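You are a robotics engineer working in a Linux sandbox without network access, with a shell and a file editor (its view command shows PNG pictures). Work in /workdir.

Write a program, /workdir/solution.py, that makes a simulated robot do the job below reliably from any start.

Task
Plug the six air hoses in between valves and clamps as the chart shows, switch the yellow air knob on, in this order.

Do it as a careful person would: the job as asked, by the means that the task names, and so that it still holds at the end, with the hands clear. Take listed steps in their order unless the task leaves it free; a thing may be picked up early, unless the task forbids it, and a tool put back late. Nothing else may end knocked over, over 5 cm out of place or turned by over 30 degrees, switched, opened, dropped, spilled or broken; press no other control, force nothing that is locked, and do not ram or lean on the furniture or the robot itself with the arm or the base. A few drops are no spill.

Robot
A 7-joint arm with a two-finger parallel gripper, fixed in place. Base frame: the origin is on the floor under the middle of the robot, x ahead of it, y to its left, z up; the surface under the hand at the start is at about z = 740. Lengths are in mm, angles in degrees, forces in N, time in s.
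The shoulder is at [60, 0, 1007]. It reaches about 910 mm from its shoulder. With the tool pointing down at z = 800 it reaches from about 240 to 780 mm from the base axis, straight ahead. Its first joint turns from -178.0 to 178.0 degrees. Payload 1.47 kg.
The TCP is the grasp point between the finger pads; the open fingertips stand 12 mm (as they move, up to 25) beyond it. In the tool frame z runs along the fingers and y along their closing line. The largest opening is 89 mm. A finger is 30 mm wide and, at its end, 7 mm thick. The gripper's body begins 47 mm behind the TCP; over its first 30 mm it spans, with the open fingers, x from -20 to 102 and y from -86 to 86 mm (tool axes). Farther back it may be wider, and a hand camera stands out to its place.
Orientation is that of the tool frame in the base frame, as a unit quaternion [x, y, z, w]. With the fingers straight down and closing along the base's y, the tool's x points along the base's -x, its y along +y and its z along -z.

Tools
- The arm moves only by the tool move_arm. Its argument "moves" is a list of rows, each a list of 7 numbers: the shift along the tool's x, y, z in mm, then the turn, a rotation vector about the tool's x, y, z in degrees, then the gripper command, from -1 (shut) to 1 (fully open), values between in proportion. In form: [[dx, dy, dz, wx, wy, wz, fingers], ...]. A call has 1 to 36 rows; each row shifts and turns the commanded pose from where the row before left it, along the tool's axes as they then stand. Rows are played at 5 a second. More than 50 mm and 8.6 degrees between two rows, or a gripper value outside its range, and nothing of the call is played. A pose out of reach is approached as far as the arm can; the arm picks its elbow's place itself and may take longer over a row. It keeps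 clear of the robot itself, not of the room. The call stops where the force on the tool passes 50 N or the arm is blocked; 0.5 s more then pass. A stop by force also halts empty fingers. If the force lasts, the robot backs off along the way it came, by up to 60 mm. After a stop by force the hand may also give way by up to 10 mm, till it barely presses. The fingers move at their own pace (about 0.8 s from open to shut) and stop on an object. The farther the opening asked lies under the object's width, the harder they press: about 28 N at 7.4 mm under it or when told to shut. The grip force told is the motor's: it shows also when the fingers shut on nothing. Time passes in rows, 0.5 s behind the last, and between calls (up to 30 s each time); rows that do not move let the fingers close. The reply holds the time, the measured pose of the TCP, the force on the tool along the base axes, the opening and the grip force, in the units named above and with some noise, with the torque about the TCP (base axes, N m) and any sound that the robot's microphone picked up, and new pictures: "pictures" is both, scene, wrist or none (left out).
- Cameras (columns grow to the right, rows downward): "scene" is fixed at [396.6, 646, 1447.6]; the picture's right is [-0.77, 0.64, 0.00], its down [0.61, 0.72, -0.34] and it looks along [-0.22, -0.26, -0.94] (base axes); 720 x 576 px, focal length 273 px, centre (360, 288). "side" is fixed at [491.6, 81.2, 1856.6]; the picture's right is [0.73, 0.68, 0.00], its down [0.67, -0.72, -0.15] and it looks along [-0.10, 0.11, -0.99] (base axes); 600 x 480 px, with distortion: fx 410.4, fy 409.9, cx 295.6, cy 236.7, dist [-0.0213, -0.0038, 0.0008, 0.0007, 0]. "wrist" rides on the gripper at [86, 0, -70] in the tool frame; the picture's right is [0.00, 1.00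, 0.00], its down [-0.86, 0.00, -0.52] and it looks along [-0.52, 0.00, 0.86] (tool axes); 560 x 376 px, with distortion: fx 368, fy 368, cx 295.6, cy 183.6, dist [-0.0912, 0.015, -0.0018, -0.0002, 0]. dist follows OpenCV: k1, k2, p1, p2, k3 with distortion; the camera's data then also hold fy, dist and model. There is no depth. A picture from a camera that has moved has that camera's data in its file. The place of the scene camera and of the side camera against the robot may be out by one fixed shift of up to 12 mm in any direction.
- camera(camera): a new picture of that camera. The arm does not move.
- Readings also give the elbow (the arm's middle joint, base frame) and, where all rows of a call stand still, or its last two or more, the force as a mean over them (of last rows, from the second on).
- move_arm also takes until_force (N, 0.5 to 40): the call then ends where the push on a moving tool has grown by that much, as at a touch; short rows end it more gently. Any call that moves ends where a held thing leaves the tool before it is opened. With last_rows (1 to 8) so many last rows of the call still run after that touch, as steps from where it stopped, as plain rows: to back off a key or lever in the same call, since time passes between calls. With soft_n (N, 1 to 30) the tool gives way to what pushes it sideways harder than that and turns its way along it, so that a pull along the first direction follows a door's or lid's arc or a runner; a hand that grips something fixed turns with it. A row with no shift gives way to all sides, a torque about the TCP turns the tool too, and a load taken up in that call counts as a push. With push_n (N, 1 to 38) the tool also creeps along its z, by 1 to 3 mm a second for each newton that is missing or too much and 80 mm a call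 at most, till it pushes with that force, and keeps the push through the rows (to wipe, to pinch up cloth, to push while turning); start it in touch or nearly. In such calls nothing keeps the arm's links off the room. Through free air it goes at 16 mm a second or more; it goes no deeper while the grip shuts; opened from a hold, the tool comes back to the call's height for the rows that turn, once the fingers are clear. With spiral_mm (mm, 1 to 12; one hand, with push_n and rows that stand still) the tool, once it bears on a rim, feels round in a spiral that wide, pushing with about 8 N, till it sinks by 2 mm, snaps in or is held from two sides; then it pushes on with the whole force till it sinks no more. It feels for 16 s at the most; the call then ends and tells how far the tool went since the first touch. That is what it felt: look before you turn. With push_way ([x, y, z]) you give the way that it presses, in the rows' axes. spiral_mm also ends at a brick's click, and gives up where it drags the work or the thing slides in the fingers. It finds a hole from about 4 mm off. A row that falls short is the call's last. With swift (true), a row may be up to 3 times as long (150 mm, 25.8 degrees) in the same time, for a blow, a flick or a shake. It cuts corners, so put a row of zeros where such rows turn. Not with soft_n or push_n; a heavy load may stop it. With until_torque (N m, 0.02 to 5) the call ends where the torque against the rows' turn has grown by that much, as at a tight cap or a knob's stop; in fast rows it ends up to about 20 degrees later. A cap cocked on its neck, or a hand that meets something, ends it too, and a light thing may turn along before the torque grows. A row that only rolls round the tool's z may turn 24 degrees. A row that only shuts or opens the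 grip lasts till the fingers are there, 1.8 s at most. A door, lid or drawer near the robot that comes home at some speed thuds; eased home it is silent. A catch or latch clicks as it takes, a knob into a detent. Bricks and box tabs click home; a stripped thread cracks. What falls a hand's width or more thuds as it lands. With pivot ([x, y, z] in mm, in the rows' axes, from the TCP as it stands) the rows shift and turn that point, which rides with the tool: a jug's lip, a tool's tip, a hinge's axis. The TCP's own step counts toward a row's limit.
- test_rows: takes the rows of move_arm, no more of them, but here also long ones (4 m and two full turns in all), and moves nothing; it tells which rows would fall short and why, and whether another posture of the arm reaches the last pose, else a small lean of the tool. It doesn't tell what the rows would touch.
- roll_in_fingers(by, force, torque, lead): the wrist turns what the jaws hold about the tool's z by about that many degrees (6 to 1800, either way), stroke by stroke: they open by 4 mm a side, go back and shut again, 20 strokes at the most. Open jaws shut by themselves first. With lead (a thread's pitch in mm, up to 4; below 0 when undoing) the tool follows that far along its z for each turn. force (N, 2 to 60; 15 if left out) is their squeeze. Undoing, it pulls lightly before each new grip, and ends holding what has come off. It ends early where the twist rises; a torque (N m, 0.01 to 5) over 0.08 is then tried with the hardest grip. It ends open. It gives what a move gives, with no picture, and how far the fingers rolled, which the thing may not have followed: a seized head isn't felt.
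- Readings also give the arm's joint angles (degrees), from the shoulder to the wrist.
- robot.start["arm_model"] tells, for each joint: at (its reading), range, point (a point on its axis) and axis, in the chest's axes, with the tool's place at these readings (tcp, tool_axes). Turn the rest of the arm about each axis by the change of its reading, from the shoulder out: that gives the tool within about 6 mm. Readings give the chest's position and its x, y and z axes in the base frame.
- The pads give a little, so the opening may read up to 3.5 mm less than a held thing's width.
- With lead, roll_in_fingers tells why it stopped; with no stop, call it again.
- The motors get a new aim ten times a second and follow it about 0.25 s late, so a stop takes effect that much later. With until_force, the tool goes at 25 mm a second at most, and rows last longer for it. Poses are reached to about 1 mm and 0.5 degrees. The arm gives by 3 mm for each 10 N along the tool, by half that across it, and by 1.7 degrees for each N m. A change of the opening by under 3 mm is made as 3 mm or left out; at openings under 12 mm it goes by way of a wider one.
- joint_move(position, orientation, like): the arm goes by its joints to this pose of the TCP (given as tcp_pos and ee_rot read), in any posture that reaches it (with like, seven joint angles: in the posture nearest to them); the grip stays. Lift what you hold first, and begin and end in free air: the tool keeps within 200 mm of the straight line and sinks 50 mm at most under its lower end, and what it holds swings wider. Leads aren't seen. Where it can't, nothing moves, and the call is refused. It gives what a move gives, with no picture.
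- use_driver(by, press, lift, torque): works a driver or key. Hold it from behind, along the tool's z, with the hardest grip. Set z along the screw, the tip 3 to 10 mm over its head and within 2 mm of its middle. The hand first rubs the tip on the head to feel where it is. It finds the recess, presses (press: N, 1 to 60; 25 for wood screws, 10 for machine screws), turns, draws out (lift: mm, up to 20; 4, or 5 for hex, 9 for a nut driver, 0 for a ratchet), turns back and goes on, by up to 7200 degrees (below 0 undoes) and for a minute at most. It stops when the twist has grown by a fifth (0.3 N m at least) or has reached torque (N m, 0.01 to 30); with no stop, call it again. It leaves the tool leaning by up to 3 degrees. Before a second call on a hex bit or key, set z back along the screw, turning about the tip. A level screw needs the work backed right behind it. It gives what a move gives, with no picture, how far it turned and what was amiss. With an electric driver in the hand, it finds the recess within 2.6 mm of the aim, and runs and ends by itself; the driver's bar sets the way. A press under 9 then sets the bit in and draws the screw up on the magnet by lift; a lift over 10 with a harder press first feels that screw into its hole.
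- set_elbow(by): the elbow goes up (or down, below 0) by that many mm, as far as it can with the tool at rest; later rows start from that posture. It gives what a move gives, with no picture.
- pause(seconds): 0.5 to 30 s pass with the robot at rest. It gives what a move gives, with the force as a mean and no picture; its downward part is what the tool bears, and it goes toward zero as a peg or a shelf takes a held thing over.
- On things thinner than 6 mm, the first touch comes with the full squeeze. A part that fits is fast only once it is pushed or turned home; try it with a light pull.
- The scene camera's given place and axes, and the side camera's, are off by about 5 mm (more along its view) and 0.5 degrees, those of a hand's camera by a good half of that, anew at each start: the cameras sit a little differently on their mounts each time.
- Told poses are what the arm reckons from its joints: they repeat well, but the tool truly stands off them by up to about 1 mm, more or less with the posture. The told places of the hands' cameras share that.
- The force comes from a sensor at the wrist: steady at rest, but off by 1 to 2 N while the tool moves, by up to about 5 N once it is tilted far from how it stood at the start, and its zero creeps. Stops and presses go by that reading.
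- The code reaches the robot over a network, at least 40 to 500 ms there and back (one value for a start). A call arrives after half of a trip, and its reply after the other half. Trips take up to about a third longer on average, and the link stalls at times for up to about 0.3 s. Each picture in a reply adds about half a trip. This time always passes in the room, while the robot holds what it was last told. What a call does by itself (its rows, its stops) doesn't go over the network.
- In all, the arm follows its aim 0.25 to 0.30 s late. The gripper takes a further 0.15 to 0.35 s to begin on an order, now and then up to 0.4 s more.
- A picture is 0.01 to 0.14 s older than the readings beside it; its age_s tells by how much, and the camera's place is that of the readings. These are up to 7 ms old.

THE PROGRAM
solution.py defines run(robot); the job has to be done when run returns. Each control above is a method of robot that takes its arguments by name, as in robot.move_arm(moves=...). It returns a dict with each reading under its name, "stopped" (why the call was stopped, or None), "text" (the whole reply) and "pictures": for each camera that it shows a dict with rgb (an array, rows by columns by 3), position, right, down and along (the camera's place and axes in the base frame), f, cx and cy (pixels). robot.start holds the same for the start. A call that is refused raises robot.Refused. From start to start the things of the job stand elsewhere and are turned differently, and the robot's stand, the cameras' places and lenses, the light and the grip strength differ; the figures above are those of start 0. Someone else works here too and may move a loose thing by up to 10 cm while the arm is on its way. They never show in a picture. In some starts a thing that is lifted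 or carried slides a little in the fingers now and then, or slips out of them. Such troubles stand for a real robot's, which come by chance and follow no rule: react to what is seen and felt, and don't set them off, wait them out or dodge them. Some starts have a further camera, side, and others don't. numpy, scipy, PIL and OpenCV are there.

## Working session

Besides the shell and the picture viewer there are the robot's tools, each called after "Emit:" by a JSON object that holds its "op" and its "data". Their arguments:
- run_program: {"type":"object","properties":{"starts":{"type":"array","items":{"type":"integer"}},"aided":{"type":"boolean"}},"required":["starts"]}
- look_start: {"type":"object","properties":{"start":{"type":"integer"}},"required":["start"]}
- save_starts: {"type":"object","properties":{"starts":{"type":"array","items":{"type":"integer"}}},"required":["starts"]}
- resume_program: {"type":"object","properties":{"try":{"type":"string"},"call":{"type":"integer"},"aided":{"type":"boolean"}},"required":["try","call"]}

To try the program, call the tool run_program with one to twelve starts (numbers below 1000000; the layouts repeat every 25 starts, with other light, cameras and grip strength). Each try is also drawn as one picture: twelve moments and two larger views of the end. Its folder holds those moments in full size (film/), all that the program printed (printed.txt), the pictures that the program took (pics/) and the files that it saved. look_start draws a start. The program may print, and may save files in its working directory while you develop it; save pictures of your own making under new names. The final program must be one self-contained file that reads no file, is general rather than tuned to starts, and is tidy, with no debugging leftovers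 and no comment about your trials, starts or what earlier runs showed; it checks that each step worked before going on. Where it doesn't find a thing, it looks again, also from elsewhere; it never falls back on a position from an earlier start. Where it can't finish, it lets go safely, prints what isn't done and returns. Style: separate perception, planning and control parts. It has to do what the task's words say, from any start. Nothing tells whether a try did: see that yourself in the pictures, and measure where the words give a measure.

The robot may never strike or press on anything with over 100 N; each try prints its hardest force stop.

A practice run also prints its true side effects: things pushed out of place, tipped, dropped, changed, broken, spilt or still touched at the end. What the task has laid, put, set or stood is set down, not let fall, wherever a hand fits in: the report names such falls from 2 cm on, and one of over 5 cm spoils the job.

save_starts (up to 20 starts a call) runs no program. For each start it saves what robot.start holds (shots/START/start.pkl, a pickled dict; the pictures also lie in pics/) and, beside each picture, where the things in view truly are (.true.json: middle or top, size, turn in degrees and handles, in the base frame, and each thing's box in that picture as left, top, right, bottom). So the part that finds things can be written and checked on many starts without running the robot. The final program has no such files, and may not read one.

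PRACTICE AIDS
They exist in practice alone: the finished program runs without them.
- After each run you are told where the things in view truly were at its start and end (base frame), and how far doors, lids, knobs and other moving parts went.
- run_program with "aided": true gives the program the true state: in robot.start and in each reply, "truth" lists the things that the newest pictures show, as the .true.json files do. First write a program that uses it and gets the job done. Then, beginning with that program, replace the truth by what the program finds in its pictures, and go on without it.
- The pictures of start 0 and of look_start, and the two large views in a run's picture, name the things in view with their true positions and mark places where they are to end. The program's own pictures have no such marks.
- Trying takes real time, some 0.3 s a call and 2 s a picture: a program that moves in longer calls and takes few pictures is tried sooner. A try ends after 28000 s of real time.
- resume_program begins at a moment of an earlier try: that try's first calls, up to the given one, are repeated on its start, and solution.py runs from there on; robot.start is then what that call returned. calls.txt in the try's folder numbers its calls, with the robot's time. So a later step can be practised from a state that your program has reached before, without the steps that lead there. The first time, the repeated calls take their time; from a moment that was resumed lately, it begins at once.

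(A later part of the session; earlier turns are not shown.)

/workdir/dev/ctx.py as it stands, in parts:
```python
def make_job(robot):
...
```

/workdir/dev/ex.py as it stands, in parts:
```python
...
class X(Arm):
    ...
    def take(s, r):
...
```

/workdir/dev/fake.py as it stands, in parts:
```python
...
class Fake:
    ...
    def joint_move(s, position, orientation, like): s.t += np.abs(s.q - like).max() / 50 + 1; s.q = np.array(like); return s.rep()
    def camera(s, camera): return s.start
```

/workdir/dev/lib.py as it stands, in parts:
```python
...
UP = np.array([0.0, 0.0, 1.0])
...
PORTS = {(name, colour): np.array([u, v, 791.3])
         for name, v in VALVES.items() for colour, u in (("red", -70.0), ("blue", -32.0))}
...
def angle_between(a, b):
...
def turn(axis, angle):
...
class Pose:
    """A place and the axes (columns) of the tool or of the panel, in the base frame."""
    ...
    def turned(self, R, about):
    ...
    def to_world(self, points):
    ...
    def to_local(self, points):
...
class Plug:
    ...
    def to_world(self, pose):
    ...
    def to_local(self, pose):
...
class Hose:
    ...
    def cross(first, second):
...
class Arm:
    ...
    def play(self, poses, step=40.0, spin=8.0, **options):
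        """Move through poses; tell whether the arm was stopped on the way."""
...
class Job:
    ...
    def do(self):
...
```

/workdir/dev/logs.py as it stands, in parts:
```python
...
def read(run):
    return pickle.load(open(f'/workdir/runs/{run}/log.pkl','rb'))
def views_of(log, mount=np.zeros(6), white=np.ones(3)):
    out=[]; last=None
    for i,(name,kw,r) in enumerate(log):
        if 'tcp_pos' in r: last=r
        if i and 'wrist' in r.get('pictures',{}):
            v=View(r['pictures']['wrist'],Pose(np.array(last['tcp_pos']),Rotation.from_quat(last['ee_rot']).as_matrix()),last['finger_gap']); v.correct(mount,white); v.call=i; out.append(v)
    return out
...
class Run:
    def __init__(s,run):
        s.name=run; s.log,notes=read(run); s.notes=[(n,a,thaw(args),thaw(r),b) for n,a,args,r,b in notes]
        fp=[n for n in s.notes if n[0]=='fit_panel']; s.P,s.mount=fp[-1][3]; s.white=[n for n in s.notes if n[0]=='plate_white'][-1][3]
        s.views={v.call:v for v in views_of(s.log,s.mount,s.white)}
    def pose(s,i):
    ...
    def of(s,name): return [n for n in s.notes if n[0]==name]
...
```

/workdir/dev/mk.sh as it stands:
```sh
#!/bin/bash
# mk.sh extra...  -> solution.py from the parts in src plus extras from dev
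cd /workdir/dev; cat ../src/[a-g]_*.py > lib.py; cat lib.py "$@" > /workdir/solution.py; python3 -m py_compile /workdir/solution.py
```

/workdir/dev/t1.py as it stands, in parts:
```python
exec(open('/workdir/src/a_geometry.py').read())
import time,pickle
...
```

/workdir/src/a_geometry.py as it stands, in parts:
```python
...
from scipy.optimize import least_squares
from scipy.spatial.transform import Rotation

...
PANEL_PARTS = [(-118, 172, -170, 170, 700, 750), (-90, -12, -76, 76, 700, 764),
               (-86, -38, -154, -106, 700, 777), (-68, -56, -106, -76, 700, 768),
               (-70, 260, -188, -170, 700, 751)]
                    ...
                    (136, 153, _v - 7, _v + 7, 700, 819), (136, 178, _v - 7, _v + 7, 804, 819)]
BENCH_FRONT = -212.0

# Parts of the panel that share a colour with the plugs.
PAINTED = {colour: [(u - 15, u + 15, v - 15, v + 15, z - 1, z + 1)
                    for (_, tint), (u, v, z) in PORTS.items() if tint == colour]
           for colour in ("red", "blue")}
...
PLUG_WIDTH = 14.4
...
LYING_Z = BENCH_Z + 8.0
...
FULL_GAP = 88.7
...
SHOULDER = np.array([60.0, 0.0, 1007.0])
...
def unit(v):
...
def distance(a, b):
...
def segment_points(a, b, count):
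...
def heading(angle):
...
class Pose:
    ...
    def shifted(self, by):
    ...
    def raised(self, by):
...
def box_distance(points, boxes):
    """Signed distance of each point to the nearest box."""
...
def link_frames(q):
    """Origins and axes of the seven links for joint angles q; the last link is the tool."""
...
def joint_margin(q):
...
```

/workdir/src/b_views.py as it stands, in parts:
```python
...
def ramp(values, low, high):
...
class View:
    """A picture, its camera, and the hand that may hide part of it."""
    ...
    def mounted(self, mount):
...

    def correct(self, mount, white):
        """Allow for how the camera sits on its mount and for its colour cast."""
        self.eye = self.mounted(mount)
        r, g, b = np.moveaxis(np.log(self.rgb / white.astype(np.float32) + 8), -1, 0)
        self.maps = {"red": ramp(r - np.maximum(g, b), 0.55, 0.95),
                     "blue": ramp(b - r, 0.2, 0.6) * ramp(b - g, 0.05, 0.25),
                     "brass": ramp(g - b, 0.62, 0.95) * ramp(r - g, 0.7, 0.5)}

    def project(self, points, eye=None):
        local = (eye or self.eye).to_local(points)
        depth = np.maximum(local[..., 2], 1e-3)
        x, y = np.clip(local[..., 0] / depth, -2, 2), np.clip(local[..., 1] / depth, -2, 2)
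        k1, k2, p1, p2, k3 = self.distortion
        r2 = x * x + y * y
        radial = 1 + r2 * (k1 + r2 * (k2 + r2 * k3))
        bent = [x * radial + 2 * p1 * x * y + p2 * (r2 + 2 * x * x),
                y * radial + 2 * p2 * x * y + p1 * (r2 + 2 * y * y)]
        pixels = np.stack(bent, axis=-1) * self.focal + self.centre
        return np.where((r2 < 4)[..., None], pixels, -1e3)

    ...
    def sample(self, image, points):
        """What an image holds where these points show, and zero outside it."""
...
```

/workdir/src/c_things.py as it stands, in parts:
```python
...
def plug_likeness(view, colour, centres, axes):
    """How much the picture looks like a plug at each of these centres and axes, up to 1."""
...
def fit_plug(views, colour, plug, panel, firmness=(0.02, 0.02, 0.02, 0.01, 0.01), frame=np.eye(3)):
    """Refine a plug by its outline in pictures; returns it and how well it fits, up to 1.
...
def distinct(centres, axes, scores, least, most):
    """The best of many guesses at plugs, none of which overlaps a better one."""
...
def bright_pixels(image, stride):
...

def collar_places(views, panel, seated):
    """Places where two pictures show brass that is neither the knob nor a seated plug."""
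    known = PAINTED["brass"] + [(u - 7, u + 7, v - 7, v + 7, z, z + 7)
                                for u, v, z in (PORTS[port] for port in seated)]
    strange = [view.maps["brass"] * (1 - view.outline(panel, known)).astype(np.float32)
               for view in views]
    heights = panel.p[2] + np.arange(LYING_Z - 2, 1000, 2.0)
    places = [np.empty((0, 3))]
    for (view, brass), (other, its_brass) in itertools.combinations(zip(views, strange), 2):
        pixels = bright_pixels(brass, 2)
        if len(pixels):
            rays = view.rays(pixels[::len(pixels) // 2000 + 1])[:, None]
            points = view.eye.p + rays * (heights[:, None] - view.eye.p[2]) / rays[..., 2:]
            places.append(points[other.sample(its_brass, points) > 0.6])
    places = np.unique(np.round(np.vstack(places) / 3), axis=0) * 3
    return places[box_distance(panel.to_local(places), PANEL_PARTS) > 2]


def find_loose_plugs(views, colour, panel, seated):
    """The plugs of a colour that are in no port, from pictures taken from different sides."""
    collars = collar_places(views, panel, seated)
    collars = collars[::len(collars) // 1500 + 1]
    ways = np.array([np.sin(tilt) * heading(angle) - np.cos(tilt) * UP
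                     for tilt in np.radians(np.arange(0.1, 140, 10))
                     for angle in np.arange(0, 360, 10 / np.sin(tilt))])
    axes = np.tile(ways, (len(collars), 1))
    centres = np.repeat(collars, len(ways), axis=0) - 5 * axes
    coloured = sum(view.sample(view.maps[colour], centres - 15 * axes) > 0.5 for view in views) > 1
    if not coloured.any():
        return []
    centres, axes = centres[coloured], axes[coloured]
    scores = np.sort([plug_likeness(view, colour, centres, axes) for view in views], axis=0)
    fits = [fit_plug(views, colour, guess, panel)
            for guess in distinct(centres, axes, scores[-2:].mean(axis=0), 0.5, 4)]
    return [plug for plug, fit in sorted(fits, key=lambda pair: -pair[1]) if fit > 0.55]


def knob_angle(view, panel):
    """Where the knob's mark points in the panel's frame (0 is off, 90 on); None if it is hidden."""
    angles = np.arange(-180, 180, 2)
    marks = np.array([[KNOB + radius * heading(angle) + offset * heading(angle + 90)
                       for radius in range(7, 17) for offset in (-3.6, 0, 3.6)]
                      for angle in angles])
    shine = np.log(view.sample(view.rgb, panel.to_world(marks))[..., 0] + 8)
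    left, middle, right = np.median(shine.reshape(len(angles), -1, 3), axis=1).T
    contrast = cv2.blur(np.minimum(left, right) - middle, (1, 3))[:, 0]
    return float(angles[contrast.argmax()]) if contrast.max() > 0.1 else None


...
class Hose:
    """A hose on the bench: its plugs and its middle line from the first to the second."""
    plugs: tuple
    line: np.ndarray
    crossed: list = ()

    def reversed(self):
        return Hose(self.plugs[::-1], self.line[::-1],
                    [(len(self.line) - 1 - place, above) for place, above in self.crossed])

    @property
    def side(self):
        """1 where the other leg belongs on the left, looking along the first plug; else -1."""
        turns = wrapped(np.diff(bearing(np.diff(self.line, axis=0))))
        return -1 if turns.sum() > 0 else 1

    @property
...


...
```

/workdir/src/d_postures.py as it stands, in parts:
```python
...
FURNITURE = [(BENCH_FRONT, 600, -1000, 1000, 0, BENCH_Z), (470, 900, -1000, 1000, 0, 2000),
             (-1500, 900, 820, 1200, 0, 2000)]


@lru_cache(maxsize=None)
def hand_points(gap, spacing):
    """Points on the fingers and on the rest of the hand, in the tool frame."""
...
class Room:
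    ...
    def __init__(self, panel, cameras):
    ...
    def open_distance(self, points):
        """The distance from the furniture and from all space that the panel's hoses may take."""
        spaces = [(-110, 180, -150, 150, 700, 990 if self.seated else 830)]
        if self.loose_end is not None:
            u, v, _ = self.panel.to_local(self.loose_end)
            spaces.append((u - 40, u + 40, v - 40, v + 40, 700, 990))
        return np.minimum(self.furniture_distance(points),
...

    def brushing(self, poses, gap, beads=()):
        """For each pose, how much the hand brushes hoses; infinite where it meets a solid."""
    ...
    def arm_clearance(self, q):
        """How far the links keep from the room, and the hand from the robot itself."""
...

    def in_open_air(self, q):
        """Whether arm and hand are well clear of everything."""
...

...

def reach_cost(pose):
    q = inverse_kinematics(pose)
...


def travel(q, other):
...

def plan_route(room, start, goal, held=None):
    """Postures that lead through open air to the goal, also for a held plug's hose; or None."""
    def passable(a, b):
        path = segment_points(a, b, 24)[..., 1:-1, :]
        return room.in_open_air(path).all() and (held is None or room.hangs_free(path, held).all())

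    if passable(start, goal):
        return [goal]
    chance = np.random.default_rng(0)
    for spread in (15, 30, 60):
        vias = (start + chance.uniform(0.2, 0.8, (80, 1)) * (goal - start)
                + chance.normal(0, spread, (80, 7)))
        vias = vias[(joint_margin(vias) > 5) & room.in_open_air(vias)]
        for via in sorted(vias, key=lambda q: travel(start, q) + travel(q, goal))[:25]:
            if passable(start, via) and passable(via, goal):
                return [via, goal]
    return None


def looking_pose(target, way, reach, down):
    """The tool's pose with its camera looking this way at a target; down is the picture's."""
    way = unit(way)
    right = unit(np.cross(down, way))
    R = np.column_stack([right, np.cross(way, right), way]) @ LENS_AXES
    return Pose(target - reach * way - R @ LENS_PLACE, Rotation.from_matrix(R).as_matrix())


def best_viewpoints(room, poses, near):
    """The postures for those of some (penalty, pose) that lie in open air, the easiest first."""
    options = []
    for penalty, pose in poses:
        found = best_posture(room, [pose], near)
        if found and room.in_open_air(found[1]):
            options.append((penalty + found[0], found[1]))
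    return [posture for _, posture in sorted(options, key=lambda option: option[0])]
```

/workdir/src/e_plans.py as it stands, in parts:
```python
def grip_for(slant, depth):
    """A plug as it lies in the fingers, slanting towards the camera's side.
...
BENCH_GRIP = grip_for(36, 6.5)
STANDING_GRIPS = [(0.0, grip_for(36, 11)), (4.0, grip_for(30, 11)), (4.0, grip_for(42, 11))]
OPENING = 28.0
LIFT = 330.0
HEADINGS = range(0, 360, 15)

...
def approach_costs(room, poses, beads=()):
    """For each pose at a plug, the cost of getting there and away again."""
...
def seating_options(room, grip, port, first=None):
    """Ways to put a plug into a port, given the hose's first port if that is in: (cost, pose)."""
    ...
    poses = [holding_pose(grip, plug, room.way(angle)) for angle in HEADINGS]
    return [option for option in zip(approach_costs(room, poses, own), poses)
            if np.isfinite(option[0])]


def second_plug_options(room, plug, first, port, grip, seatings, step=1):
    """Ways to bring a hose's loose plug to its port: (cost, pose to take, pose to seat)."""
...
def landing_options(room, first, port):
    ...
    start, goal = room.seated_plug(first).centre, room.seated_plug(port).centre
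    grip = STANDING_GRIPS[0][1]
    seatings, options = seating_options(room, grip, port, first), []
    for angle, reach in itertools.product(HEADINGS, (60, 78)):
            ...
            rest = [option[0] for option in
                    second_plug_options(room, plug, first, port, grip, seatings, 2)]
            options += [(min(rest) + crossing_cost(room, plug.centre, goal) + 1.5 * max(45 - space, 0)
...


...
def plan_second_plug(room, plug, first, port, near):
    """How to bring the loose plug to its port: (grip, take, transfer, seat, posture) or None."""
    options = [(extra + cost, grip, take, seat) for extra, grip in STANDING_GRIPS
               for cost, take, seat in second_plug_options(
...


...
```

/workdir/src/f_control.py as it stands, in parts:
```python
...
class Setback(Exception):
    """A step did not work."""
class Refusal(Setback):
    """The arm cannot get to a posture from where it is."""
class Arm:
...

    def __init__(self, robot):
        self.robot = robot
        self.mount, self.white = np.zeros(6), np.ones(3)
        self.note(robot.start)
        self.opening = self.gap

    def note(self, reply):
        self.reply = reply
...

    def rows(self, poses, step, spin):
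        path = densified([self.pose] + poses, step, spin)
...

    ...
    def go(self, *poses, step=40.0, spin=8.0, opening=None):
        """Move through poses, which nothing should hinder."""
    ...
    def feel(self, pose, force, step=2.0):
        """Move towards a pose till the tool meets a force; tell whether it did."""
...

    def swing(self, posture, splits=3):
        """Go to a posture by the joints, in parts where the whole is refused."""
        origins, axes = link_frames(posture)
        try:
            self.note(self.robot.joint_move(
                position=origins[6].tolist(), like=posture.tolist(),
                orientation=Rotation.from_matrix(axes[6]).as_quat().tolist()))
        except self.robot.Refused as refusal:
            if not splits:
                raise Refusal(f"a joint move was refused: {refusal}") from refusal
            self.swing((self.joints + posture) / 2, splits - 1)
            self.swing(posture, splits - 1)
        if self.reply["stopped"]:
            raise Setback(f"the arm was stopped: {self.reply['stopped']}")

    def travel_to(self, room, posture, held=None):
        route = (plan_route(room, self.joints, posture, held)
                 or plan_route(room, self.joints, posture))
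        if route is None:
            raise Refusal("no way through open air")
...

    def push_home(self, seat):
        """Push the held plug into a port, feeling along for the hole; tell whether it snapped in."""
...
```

Emit:
{"op": "resume_program", "data": {"try": "014_start15", "call": 55, "aided": true}}

```text
start 15: the program ran to its end; ended at 110 s after 13 calls; force stops 1, the hardest at 50 N; side effects: hs blue3 b is still touched; picture: runs/016_start15/film.png
truly, at the start (base frame, mm): blue air hose middle [105.0, 502.0, 746.0]; blue hose plug middle [187.0, 419.0, 748.0], turned 16.0 degrees; blue hose plug middle [199.0, 446.0, 749.0], turned 94.0 degrees; blue air hose middle [131.0, 552.0, 746.0]; blue hose plug middle [241.0, 516.0, 748.0], turned 76.0 degrees; blue hose plug middle [244.0, 552.0, 748.0], turned 31.0 degrees; blue air hose middle [274.0, 683.0, 744.0]; blue hose plug middle [339.0, 588.0, 748.0], turned -78.0 degrees; blue hose plug middle [374.0, 626.0, 748.0], turned 2.0 degrees; red air hose middle [609.0, 44.0, 746.0]; red hose plug middle [502.0, 81.0, 748.0], turned 49.0 degrees; red hose plug middle [517.0, 114.0, 748.0], turned 62.0 degrees; red air hose middle [657.0, 65.0, 746.0]; red hose plug middle [609.0, 166.0, 749.0], turned 72.0 degrees; red hose plug middle [639.0, 180.0, 748.0], turned -11.0 degrees; red air hose middle [776.0, 137.0, 744.0]
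truly, at the end (base frame, mm): blue air hose middle [105.0, 502.0, 746.0]; blue hose plug middle [187.0, 419.0, 748.0], turned 16.0 degrees; blue hose plug middle [199.0, 446.0, 749.0], turned 94.0 degrees; blue air hose middle [131.0, 552.0, 746.0]; blue hose plug middle [241.0, 516.0, 748.0], turned 76.0 degrees; blue hose plug middle [244.0, 552.0, 748.0], turned 31.0 degrees; blue air hose middle [414.0, 405.0, 895.0]; blue hose plug middle [407.0, 402.0, 773.0], turned 75.0 degrees; blue hose plug middle [460.0, 389.0, 798.0], turned 73.0 degrees; red air hose middle [609.0, 44.0, 746.0]; red hose plug middle [502.0, 81.0, 748.0], turned 49.0 degrees; red hose plug middle [517.0, 114.0, 748.0], turned 62.0 degrees; red air hose middle [657.0, 65.0, 746.0]; red hose plug middle [609.0, 166.0, 749.0], turned 72.0 degrees; red hose plug middle [639.0, 180.0, 748.0], turned -11.0 degrees; red air hose middle [776.0, 137.0, 744.0]
0 [ 16.2  -9.6 827.7] 35.8 [ 0.3 -1.3  4.4] 14.4  
1 [ 16.4  -9.6 826.9] 35.9 [-1.6 -1.3  8.3] 14.4  
2 [ 16.7  -9.5 826.5] 36.1 [-2.5 -1.4 11.8] 14.4  
3 [ 16.9  -9.4 826.2] 36.3 [-2.7 -0.8 15.1] 14.4  
4 [ 17.1  -9.4 826.2] 35.9 [-2.2 -0.2 17.6] 14.4  
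5 [ 17.6  -9.4 825.9] 36.1 [-4.8  0.1 23. ] 14.4  
6 [ 17.7  -9.2 825.4] 35.8 [-3.9  0.6 24.8] 14.4  
7 [ 17.5  -8.9 822.4] 36.2 [-2.5  1.  24.3] 14.4  
8 [ 17.8  -8.9 821.6] 35.9 [-2.1  0.6 26.5] 14.4  
9 [ 17.9  -8.9 821.1] 36.0 [-2.8  0.5 28.8] 14.4  
10 [ 18.1  -9.1 821.2] 35.9 [-2.1  0.6 31.5] 14.4  
11 [ 16.6  -9.8 817.5] 35.4 [-0.8 -0.4  2.3] 14.4 snap 
end [ 16.6  -9.8 817.5] 35.4 [-0.8 -0.4  2.3] 14.4 snap [([33, 0, 798], 1)]
real 34 cpu 0 robot 109 calls 14
```

```bash
cd /workdir/dev; echo "MODE = 2" > m.py; ./mk.sh ctx.py m.py x5.py tap.py
```

```text
(no output)
```

Emit:
{"op": "resume_program", "data": {"try": "014_start15", "call": 55, "aided": true}}

```text
start 15: the program ran to its end; ended at 115 s after 21 calls; force stops 0; side effects: hs blue3 b is still touched; hs blue3 hose is still touched; picture: runs/017_start15/film.png
truly, at the start (base frame, mm): blue air hose middle [105.0, 502.0, 746.0]; blue hose plug middle [187.0, 419.0, 748.0], turned 16.0 degrees; blue hose plug middle [199.0, 446.0, 749.0], turned 94.0 degrees; blue air hose middle [131.0, 552.0, 746.0]; blue hose plug middle [241.0, 516.0, 748.0], turned 76.0 degrees; blue hose plug middle [244.0, 552.0, 748.0], turned 31.0 degrees; blue air hose middle [274.0, 683.0, 744.0]; blue hose plug middle [339.0, 588.0, 748.0], turned -78.0 degrees; blue hose plug middle [374.0, 626.0, 748.0], turned 2.0 degrees; red air hose middle [609.0, 44.0, 746.0]; red hose plug middle [502.0, 81.0, 748.0], turned 49.0 degrees; red hose plug middle [517.0, 114.0, 748.0], turned 62.0 degrees; red air hose middle [657.0, 65.0, 746.0]; red hose plug middle [609.0, 166.0, 749.0], turned 72.0 degrees; red hose plug middle [639.0, 180.0, 748.0], turned -11.0 degrees; red air hose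 middle [776.0, 137.0, 744.0]
truly, at the end (base frame, mm): blue air hose middle [105.0, 502.0, 746.0]; blue hose plug middle [187.0, 419.0, 748.0], turned 16.0 degrees; blue hose plug middle [199.0, 446.0, 749.0], turned 94.0 degrees; blue air hose middle [131.0, 552.0, 746.0]; blue hose plug middle [241.0, 516.0, 748.0], turned 76.0 degrees; blue hose plug middle [244.0, 552.0, 748.0], turned 31.0 degrees; blue air hose middle [416.0, 405.0, 897.0]; blue hose plug middle [408.0, 402.0, 773.0], turned 75.0 degrees; blue hose plug middle [461.0, 390.0, 802.0], turned 77.0 degrees; red air hose middle [609.0, 44.0, 746.0]; red hose plug middle [502.0, 81.0, 748.0], turned 49.0 degrees; red hose plug middle [517.0, 114.0, 748.0], turned 62.0 degrees; red air hose middle [657.0, 65.0, 746.0]; red hose plug middle [609.0, 166.0, 749.0], turned 72.0 degrees; red hose plug middle [639.0, 180.0, 748.0], turned -11.0 degrees; red air hose middle [776.0, 137.0, 744.0]
0 [ 16.2  -9.6 827.7] 35.8 [-0.2 -1.3  5.2] 14.4  
1 [ 16.4  -9.6 826.6] 36.1 [-2.1 -1.3  9.9] 14.4  
eased [ 16.7  -9.4 826.8] 35.7 [ 2.7 -1.7  0.2] 14.4  [([34, 1, 803], 2)]
open [ 15.7  -8.8 826.9] 35.5 [ 0.2 -0.1  0.1] 22.1  
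up [ 15.8  -8.9 843.2] 35.7 [-0.1 -0.1  0.2] 22.1  [([32, 1, 803], 2)]
shut [ 16.   -8.9 843.4] 35.8 [ 0.1 -0.8  0.7] 5.2  [([32, 1, 803], 2)]
0 [ 16.4  -9.  843.2] 36.0 [-0.  -0.7  4.3] 5.5  
1 [ 17.1  -9.3 843. ] 35.9 [-0.4 -0.8  7.2] 5.5  
2 [ 17.4  -9.6 843. ] 36.0 [-1.1 -0.4 10.3] 5.5  
3 [ 17.9  -9.5 842.8] 36.0 [-2.3 -0.6 15.2] 5.5  
4 [ 17.9  -9.5 842.7] 36.1 [-1.9 -0.4 17.7] 5.5  
5 [ 18.1  -9.6 842.5] 35.9 [-4.2 -0.3 21.3] 6.0  
6 [ 18.3  -9.6 842.2] 36.0 [-2.8  0.1 24.8] 6.0  
7 [ 18.7  -9.8 841.7] 35.9 [-3.8 -0.4 28.3] 6.5  
8 [ 18.6  -9.9 841.5] 36.1 [-3.9 -0.1 30.9] 6.5  
9 [ 18.7  -9.9 841.4] 35.9 [-4.7 -0.1 35.8] 6.5  
10 [ 19.  -10.3 841.2] 36.2 [-3.1  0.  37.6] 6.5  
end [ 19.  -10.3 841.2] 36.2 [-3.1  0.  37.6] 6.5  [([34, 0, 802], 6)]
real 52 cpu 1 robot 114 calls 22
```

```bash
cd /workdir/dev; cat > x5.py <<'E'
def run(robot):
    job = make_job(robot); arm = job.arm; room = job.room
    port = room.panel.to_world(PORTS['B', 'blue'])
    def show(tag, pic=False):
        z = arm.pose.R[:, 2] @ room.panel.R
        t = ''
        if pic:
            r = robot.camera(camera='wrist'); t = [(room.panel.to_local(np.array(t['centre'])).round().astype(int).tolist(), t['tilt']) for t in r['truth'] if 'blue hose plug' in t['name'] and t['centre'][2] > 790]
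        m = (1000 * np.array(arm.reply['moment']) - np.cross(port - arm.pose.p, arm.force)) @ room.panel.R
        print(tag, room.panel.to_local(arm.pose.p).round(1), '%.1f' % angle_between(z, -UP), (arm.force @ room.panel.R).round(1), m.round(), arm.reply.get('heard') or '', t)
        return arm.reply.get('heard')
    R = arm.pose.R
    for goal in (10, 14, 17, 20, 23, 26):
        done = False
        for k in range(3):
            arm.play([Pose(arm.pose.p + 0.3 * arm.force * [1, 1, 0] - 0.6 * (goal - arm.force[2]) * UP, R)]); done = done or show(goal)
        if done: break
        p = arm.pose
        arm.play([p.turned(turn(UP, a), port) for a in (8, -8, 0)], spin=4)
        if show('tw'): break
    show('end', True)
E
./mk.sh ctx.py x5.py tap.py
```

```text
(no output)
```

Emit:
{"op": "resume_program", "data": {"try": "014_start15", "call": 55, "aided": true}}

```text
start 15: the program ran to its end; ended at 113 s after 13 calls; force stops 0; side effects: hs blue3 b is still touched; picture: runs/018_start15/film.png
truly, at the start (base frame, mm): blue air hose middle [105.0, 502.0, 746.0]; blue hose plug middle [187.0, 419.0, 748.0], turned 16.0 degrees; blue hose plug middle [199.0, 446.0, 749.0], turned 94.0 degrees; blue air hose middle [131.0, 552.0, 746.0]; blue hose plug middle [241.0, 516.0, 748.0], turned 76.0 degrees; blue hose plug middle [244.0, 552.0, 748.0], turned 31.0 degrees; blue air hose middle [274.0, 683.0, 744.0]; blue hose plug middle [339.0, 588.0, 748.0], turned -78.0 degrees; blue hose plug middle [374.0, 626.0, 748.0], turned 2.0 degrees; red air hose middle [609.0, 44.0, 746.0]; red hose plug middle [502.0, 81.0, 748.0], turned 49.0 degrees; red hose plug middle [517.0, 114.0, 748.0], turned 62.0 degrees; red air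 hose middle [657.0, 65.0, 746.0]; red hose plug middle [609.0, 166.0, 749.0], turned 72.0 degrees; red hose plug middle [639.0, 180.0, 748.0], turned -11.0 degrees; red air hose middle [776.0, 137.0, 744.0]
truly, at the end (base frame, mm): blue air hose middle [105.0, 502.0, 746.0]; blue hose plug middle [187.0, 419.0, 748.0], turned 16.0 degrees; blue hose plug middle [199.0, 446.0, 749.0], turned 94.0 degrees; blue air hose middle [131.0, 552.0, 746.0]; blue hose plug middle [241.0, 516.0, 748.0], turned 76.0 degrees; blue hose plug middle [244.0, 552.0, 748.0], turned 31.0 degrees; blue air hose middle [412.0, 402.0, 895.0]; blue hose plug middle [407.0, 402.0, 773.0], turned 75.0 degrees; blue hose plug middle [460.0, 389.0, 797.0], turned 73.0 degrees; red air hose middle [609.0, 44.0, 746.0]; red hose plug middle [502.0, 81.0, 748.0], turned 49.0 degrees; red hose plug middle [517.0, 114.0, 748.0], turned 62.0 degrees; red air hose middle [657.0, 65.0, 746.0]; red hose plug middle [609.0, 166.0, 749.0], turned 72.0 degrees; red hose plug middle [639.0, 180.0, 748.0], turned -11.0 degrees; red air hose middle [776.0, 137.0, 744.0]
10 [ 16.2  -9.6 827.7] 35.8 [ 0.3 -1.3  4.4] [27. 63. 34.]  
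10 [ 16.4  -9.6 826.6] 36.1 [-2.1 -1.3  9.9] [ 22. 100.  41.]  
10 [ 16.4  -9.6 826.6] 36.1 [-0.8 -1.   8.7] [66. 42. 58.]  
tw [ 16.7  -9.4 826.1] 35.8 [-0.7 -0.3  8. ] [27. 27.  8.]  
14 [ 16.4  -9.5 825.9] 36.2 [-1.9 -0.6 12.8] [71. 30. 42.]  
14 [ 16.5  -9.4 825.7] 36.1 [-0.7 -0.3 14.4] [37. 35. 18.]  
14 [ 16.9  -9.4 825.8] 35.6 [ 0.4 -0.1 12.6] [ 6. 27.  6.]  
tw [ 16.6  -9.4 825.4] 35.3 [-0.4  0.3 13. ] [59.  7. 11.]  
17 [ 16.5  -9.9 825.2] 35.8 [-2.2 -0.2 16.2] [ 25.  -1. -18.]  
17 [ 16.3  -9.5 825.1] 36.0 [-0.5 -0.8 15.3] [66. 40. 48.]  
17 [ 16.2  -9.7 825. ] 36.2 [ 0.1 -0.6 16.5] [ 72. -15.  51.]  
tw [ 15.7  -9.9 820.9] 35.5 [ 0.8  0.1 10.7] [-11.  42. -24.] snap 
end [ 15.7  -9.9 820.9] 35.5 [ 0.8  0.1 10.7] [-11.  42. -24.] snap [([33, 0, 797], 0)]
real 28 cpu 0 robot 113 calls 14
```

```bash
cd /workdir/src; python3 - <<'E'
def edit(p, *pairs):
    s=open(p).read()
    for a,b in pairs:
        if isinstance(a,tuple):
            i=s.index(a[0]); j=s.index(a[1],i) if a[1] else len(s); s=s[:i]+b+s[j:]
        else:
            assert s.count(a)==1,(p,a,s.count(a)); s=s.replace(a,b)
    open(p,'w').write(s)
open('../dev/ed.py','w').write('''def edit(p, *pairs):
    p='/workdir/src/'+p if '/' not in p else p
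    s=open(p).read()
    for a,b in pairs:
        if isinstance(a,tuple):
            i=s.index(a[0]); j=s.index(a[1],i) if a[1] else len(s); s=s[:i]+b+s[j:]
        else:
            assert s.count(a)==1,(p,a,s.count(a)); s=s.replace(a,b)
    open(p,'w').write(s)
''')
edit('a_geometry.py',("from scipy.spatial.transform","from scipy.sparse.csgraph import dijkstra\nfrom scipy.spatial.transform"))
edit('b_views.py',
(("    def correct(self, mount, white):","    def project("),'''    def correct(self, mount, white, panel=None):
        """Allow for how the camera sits on its mount and for its colour cast.

        Brass has to be told from the bench's wood; before the panel a duller shade will do.
        """
        self.eye = self.mounted(mount)
        r, g, b = np.moveaxis(np.log(self.rgb / white.astype(np.float32) + 8), -1, 0)
        duller = np.float32(0.3) * (self.outline(panel, [PLATE_MIDDLE]) if panel else 0)
        self.maps = {"red": ramp(r - np.maximum(g, b), 0.55, 0.95),
                     "blue": ramp(b - r, 0.2, 0.6) * ramp(b - g, 0.05, 0.25),
                     "brass": ramp(g - b + duller, 0.62, 0.95) * ramp(r - g, 0.7, 0.5)}

'''))
edit('a_geometry.py',("BENCH_FRONT = -212.0\n","PLATE_MIDDLE = (-114, 168, -166, 166, 749, 750)\nBENCH_FRONT = -212.0\n"))
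edit('c_things.py',
(("def collar_places(","def knob_angle("),'''def collar_places(views, panel, seated):
    """Places where two pictures show brass that is neither the knob nor a seated plug."""
    known = PAINTED["brass"] + [(u - 6, u + 6, v - 6, v + 6, z, z + 7)
                                for u, v, z in (PORTS[port] for port in seated)]
    strange = [view.maps["brass"] * (1 - view.outline(panel, known)).astype(np.float32)
               for view in views]
    heights = panel.p[2] + np.arange(LYING_Z - 2, 1000, 2.0)
    places = [np.empty((0, 3))]
    for (view, brass), (other, its_brass) in itertools.combinations(zip(views, strange), 2):
        pixels = bright_pixels(brass, 2)
        if len(pixels):
            rays = view.rays(pixels[::len(pixels) // 2000 + 1])[:, None]
            points = view.eye.p + rays * (heights[:, None] - view.eye.p[2]) / rays[..., 2:]
            places.append(points[other.sample(cv2.dilate(its_brass, None), points) > 0.5])
    places = np.unique(np.round(np.vstack(places) / 3), axis=0) * 3
    return places[box_distance(panel.to_local(places), PANEL_PARTS) > 2]


def find_loose_plugs(views, colour, panel, seated, zone):
    """The plugs of a colour in a zone but in no port, from pictures from different sides."""
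    collars = collar_places(views, panel, seated)
    collars = collars[box_distance(panel.to_local(collars), [zone]) < 0]
    collars = collars[::len(collars) // 1500 + 1]
    ways = np.array([np.sin(tilt) * heading(angle) - np.cos(tilt) * UP
                     for tilt in np.radians(np.arange(0.1, 140, 10))
                     for angle in np.arange(0, 360, 10 / np.sin(tilt))])
    axes = np.tile(ways, (len(collars), 1))
    centres = np.repeat(collars, len(ways), axis=0) - 6 * axes
    coloured = sum(view.sample(view.maps[colour], centres - 15 * axes) > 0.5 for view in views) > 1
    if not coloured.any():
        return []
    centres, axes = centres[coloured], axes[coloured]
    scores = np.sort([plug_likeness(view, colour, centres, axes) for view in views], axis=0)
    fits = [fit_plug(views, colour, guess, panel)
            for guess in distinct(centres, axes, scores[-2:].mean(axis=0), 0.55, 4)]
    return [plug for plug, fit in sorted(fits, key=lambda pair: -pair[1]) if fit > 0.6]


'''))
edit('d_postures.py',
("990 if self.seated else 830","ARCH_TOP if self.seated else 830"),
("v - 40, v + 40, 700, 990))","v - 40, v + 40, 700, ARCH_TOP))"),
("             (-1500, 900, 820, 1200, 0, 2000)]\n","             (-1500, 900, 820, 1200, 0, 2000)]\nARCH_TOP = 995.0\n"),
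(("    def in_open_air(","def reach_cost("),'''    def air_around(self, q, held=None):
        """How far arm and hand keep from everything, and the hose of a held plug if there is one.

        That hose also has to hang over the bench.
        """
        origins, axes = link_frames(q)
        tcp, R = origins[..., 6, :], axes[..., 6, :, :]
        outline = np.vstack(hand_points(FULL_GAP, 200)) @ np.swapaxes(R, -1, -2)
        gaps = [self.open_distance(tcp[..., None, :] + outline).min(axis=-1) - 10,
                self.arm_clearance(q)]
        if held is not None:
            end = tcp - (280 + 100 * R[..., 2, :] @ held.axis)[..., None] * UP
            gaps += [self.open_distance(end), self.panel.to_local(end)[..., 0] - BENCH_FRONT]
        return np.minimum.reduce(gaps)


def posture_cost(q):
    """Low for a posture with the elbow up, the wrist bent the usual way and no joint near a limit."""
    elbow = link_frames(q)[0][..., 3, 2]
    return (2 * np.maximum(25 - joint_margin(q), 0) + 60 * ramp(q[..., 5], 25, -15)
            + 0.3 * np.maximum(SHOULDER[2] + 150 - elbow, 0)
            + 0.2 * np.maximum(np.abs(q[..., 2]) - 70, 0))


'''),
(("def plan_route(","def looking_pose("),'''def plan_route(room, start, goal, held=None):
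    """Postures that lead through open air to the goal, also for a held plug's hose; or None."""
    least = np.clip(room.air_around(np.array([start, goal]), held).min(), -15, 0) - 3

    @lru_cache(maxsize=None)
    def passable(a, b):
        path = segment_points(stops[a], stops[b], 26)[1:-1]
        return room.air_around(path, held).min() > least

    chance = np.random.default_rng(0)
    vias = (start + chance.uniform(0, 1, (900, 1)) * (goal - start)
            + chance.normal(0, 1, (900, 7)) * chance.choice([8, 16, 30, 50], (900, 1)))
    vias = vias[(joint_margin(vias) > 5) & (room.air_around(vias, held) > 15)]
    stops = np.vstack([start, goal, vias[:200]])
    places = link_frames(stops)[0][:, 6]
    costs = 20 + travel(stops[:, None], stops) + 0.1 * distance(places[:, None], places)
    for _ in range(300):
        lengths, before = dijkstra(costs, indices=1, return_predecessors=True)
        if not np.isfinite(lengths[0]):
            break
        route = [0]
        while route[-1] != 1:
            route.append(before[route[-1]])
        blocked = [step for step in zip(route, route[1:]) if not passable(*step)]
        if not blocked:
            return list(stops[route[1:]])
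        for a, b in blocked:
            costs[a, b] = costs[b, a] = np.inf
    return None


def swings_wide(start, goal):
    """Whether the tool strays far from the straight line between two postures."""
    path = link_frames(segment_points(start, goal, 15))[0][:, 6]
    line = segment_points(path[0], path[-1], 40)
    return (distance(path[:, None], line).min(axis=1).max() > 160
            or path[:, 2].min() < line[:, 2].min() - 35 or np.abs(goal - start).max() > 150)


'''),
("room.in_open_air(found[1])","room.air_around(found[1]) > 0"))
edit('f_control.py',
(("    def __init__(self, robot):","    def note("),'''    def __init__(self, robot):
        self.robot = robot
        self.mount, self.white, self.panel = np.zeros(6), np.ones(3), None
        self.note(robot.start)
        self.opening, self.tare = self.gap, self.force

'''),
("    def rows(self, poses, step, spin):",'''    @property
    def holding(self):
        return self.opening == 0 and self.gap > 2

    def rows(self, poses, step, spin):'''),
(("    def swing(","    def travel_to("),'''    def swing(self, posture, splits=3):
        """Go to a posture by the joints, in parts where the whole is too much."""
        origins, axes = link_frames(posture)
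        if not (splits and swings_wide(self.joints, posture)):
            try:
                self.note(self.robot.joint_move(
                    position=origins[6].tolist(), like=posture.tolist(),
                    orientation=Rotation.from_matrix(axes[6]).as_quat().tolist()))
            except self.robot.Refused as refusal:
                if not splits:
                    raise Refusal(f"a joint move was refused: {refusal}") from refusal
            else:
                if self.reply["stopped"]:
                    raise Setback(f"the arm was stopped: {self.reply['stopped']}")
                return
        self.swing((self.joints + posture) / 2, splits - 1)
        self.swing(posture, splits - 1)

'''),
(("    def push_home(",None),'''    def enter_port(self, seat):
        """Lower the held plug's tip into a port, feeling along for the hole."""
        forward = unit(seat.R[:, 2] * [1, 1, 0])
        for along, aside in ((0, 0), (2.5, 0), (-2.5, 0), (5, 0), (-5, 0), (0, 2.5), (0, -2.5)):
            aim = seat.shifted(along * forward + aside * seat.R[:, 1])
            self.go(aim.raised(20), step=15)
            self.tare = self.force
            self.feel(aim.raised(6), 9)
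            if self.pose.p[2] - aim.p[2] < 10.5:
                return
            self.go(self.pose.raised(7))
        raise Setback("the plug did not find its port")

    def bear(self, push, R, about=None):
        """Step towards pushing straight down with a force, and twist to and fro about a point."""
        force = self.force - self.tare
        aim = Pose(self.pose.p + 0.3 * force * [1, 1, 0] - min(0.6 * (push - force[2]), 5) * UP, R)
        twists = [] if about is None else [TWIST, -TWIST, 0]
        self.play([aim] + [aim.turned(turn(UP, angle), about) for angle in twists], spin=4)
        return "snap" in str(self.reply.get("heard"))

    def push_home(self, R, port):
        """Press the plug ever harder, twisting it so that it does not bind, till it snaps in."""
        steps = [(10, None)] + [(push, about) for push in (16, 19, 22, 25, 28)
                                for about in (None, port)]
        return any(self.bear(push, R, about) for push, about in steps)

    def holds_fast(self, R):
        """Try the held plug with a light pull."""
        height = self.pose.p[2]
        for _ in range(3):
            self.bear(-5, R)
        fast = self.pose.p[2] - height < 4
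        self.bear(3, R)
        return fast

    def look(self):
        view = View(self.robot.camera(camera="wrist")["pictures"]["wrist"], self.pose, self.gap)
        view.correct(self.mount, self.white, self.panel)
        return view

'''))
edit('e_plans.py',
("OPENING = 28.0\n","OPENING = 28.0\nTWIST = 7.0\n"),
("STANDING_GRIPS = [(0.0, grip_for(36, 11)), (4.0, grip_for(30, 11)), (4.0, grip_for(42, 11))]",
 "FIRM_GRIP = grip_for(36, 11)\nLOOSE_END_GRIPS = [(0.0, FIRM_GRIP), (4.0, grip_for(30, 11)), (4.0, grip_for(42, 11)),\n                   (15.0, BENCH_GRIP)]"),
("    grip = STANDING_GRIPS[0][1]\n    seatings, options = seating_options(room, grip, port, first), []","    seatings, options = seating_options(room, FIRM_GRIP, port, first), []"),
("second_plug_options(room, plug, first, port, grip, seatings, 2)","second_plug_options(room, plug, first, port, FIRM_GRIP, seatings, 2)"),
("in STANDING_GRIPS","in LOOSE_END_GRIPS"),
("""    return [option for option in zip(approach_costs(room, poses, own), poses)
            if np.isfinite(option[0])]""","""    twisted = sum(room.brushing([pose.turned(turn(UP, angle), plug.centre).raised(2)
                                 for pose in poses], PLUG_WIDTH) for angle in (TWIST, -TWIST))
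    return [(cost, pose) for cost, other, pose in zip(approach_costs(room, poses, own), twisted, poses)
            if np.isfinite(cost + other)]"""))
E
cd ../dev; ./mk.sh tap.py; sed -i 's/def views_of(log, mount=np.zeros(6), white=np.ones(3)):/def views_of(log, mount=np.zeros(6), white=np.ones(3), P=None):/; s/v.correct(mount,white); v.call/v.correct(mount,white,P); v.call/; s/views_of(s.log,s.mount,s.white)/views_of(s.log,s.mount,s.white,s.P)/' logs.py
sed -i 's/find_loose_plugs(vs,.blue.,P,seated)/find_loose_plugs(vs,"blue",P,seated,(-200,140,-120,215,700,1000))/' t7.py; python3 t7.py
python3 - <<'E'
import os; os.chdir('/workdir/dev')
import sys; sys.path.insert(0,'.')
from logs import *
import time, itertools
r=Run('014_start1'); n=r.of('plan_fetch')[-1] if r.of('plan_fetch') else r.of('plan_pick')[-1]; room=n[2][0]; take=n[3][0] if isinstance(n[3],tuple) else n[3]
a=np.array(r.log[10][2]['joint angles']); t=time.time(); print(room.air_around(np.array([a,take.posture])), np.array(plan_route(room,a,take.posture)), time.time()-t)
r=Run('014_start17'); P=r.P
for cs in itertools.combinations((33,36,38,40,43),2):
    print(cs,[(P.to_local(p.centre),round(angle_between(p.axis,-UP))) for p in find_loose_plugs([r.views[c] for c in cs],'blue',P,{('1','blue')},(-200,140,-120,215,700,1000))])
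E
```

```text
33 [0.8] [0.  0.  0.  0.7 1.  0.9 0.5 0.3]
36 [0.5] [0. 0. 0. 0. 0. 0. 0. 0.]
38 [0.9] [0.  0.  0.  0.7 1.  1.  0.8 0.7]
40 [0.8] [0.  0.  0.  0.6 1.  0.9 0.1 0. ]
43 [0.9] [0.  0.  0.  0.2 1.  1.  1.  0.8]
1278 89
[(array([ 34.6,  44.1, 774.8]), array([-0.1,  0. , -1. ])), (array([ 34.6,  44.1, 774.8]), array([-0.1,  0. , -1. ])), (array([ 34.6,  44.1, 774.8]), array([-0.1,  0. , -1. ])), (array([ 34.6,  44.1, 774.8]), array([-0.1,  0. , -1. ]))] 0.5243167877197266
[ 34.6  44.1 774.7] 6.411321302917551 0.8340452657841514
[17.1 11.1] [[  57.7   27.7    5.5   91.7 -118.7  -33.5  115.2]
 [  90.8   56.2    9.3   60.7  -26.6  114.9  160. ]] 0.08434844017028809
(33, 36) []
(33, 38) [(array([ 34.3,  44.4, 775.3]), 6), (array([ 34.4,  44.5, 775.4]), 6), (array([ 34.3,  44.5, 775.5]), 6), (array([ 34.3,  44.5, 775.5]), 6)]
(33, 40) [(array([ 34.6,  44. , 774.8]), 7), (array([ 34.6,  44. , 774.8]), 7), (array([ 34.6,  44. , 774.8]), 7)]
(33, 43) [(array([ 34.4,  44.5, 775.3]), 6)]
(36, 38) []
(36, 40) []
(36, 43) []
(38, 40) [(array([ 34.6,  44. , 774.5]), 7)]
(38, 43) [(array([ 34.2,  44.4, 775.1]), 6)]
(40, 43) [(array([ 34.7,  44.6, 774.9]), 7)]
```

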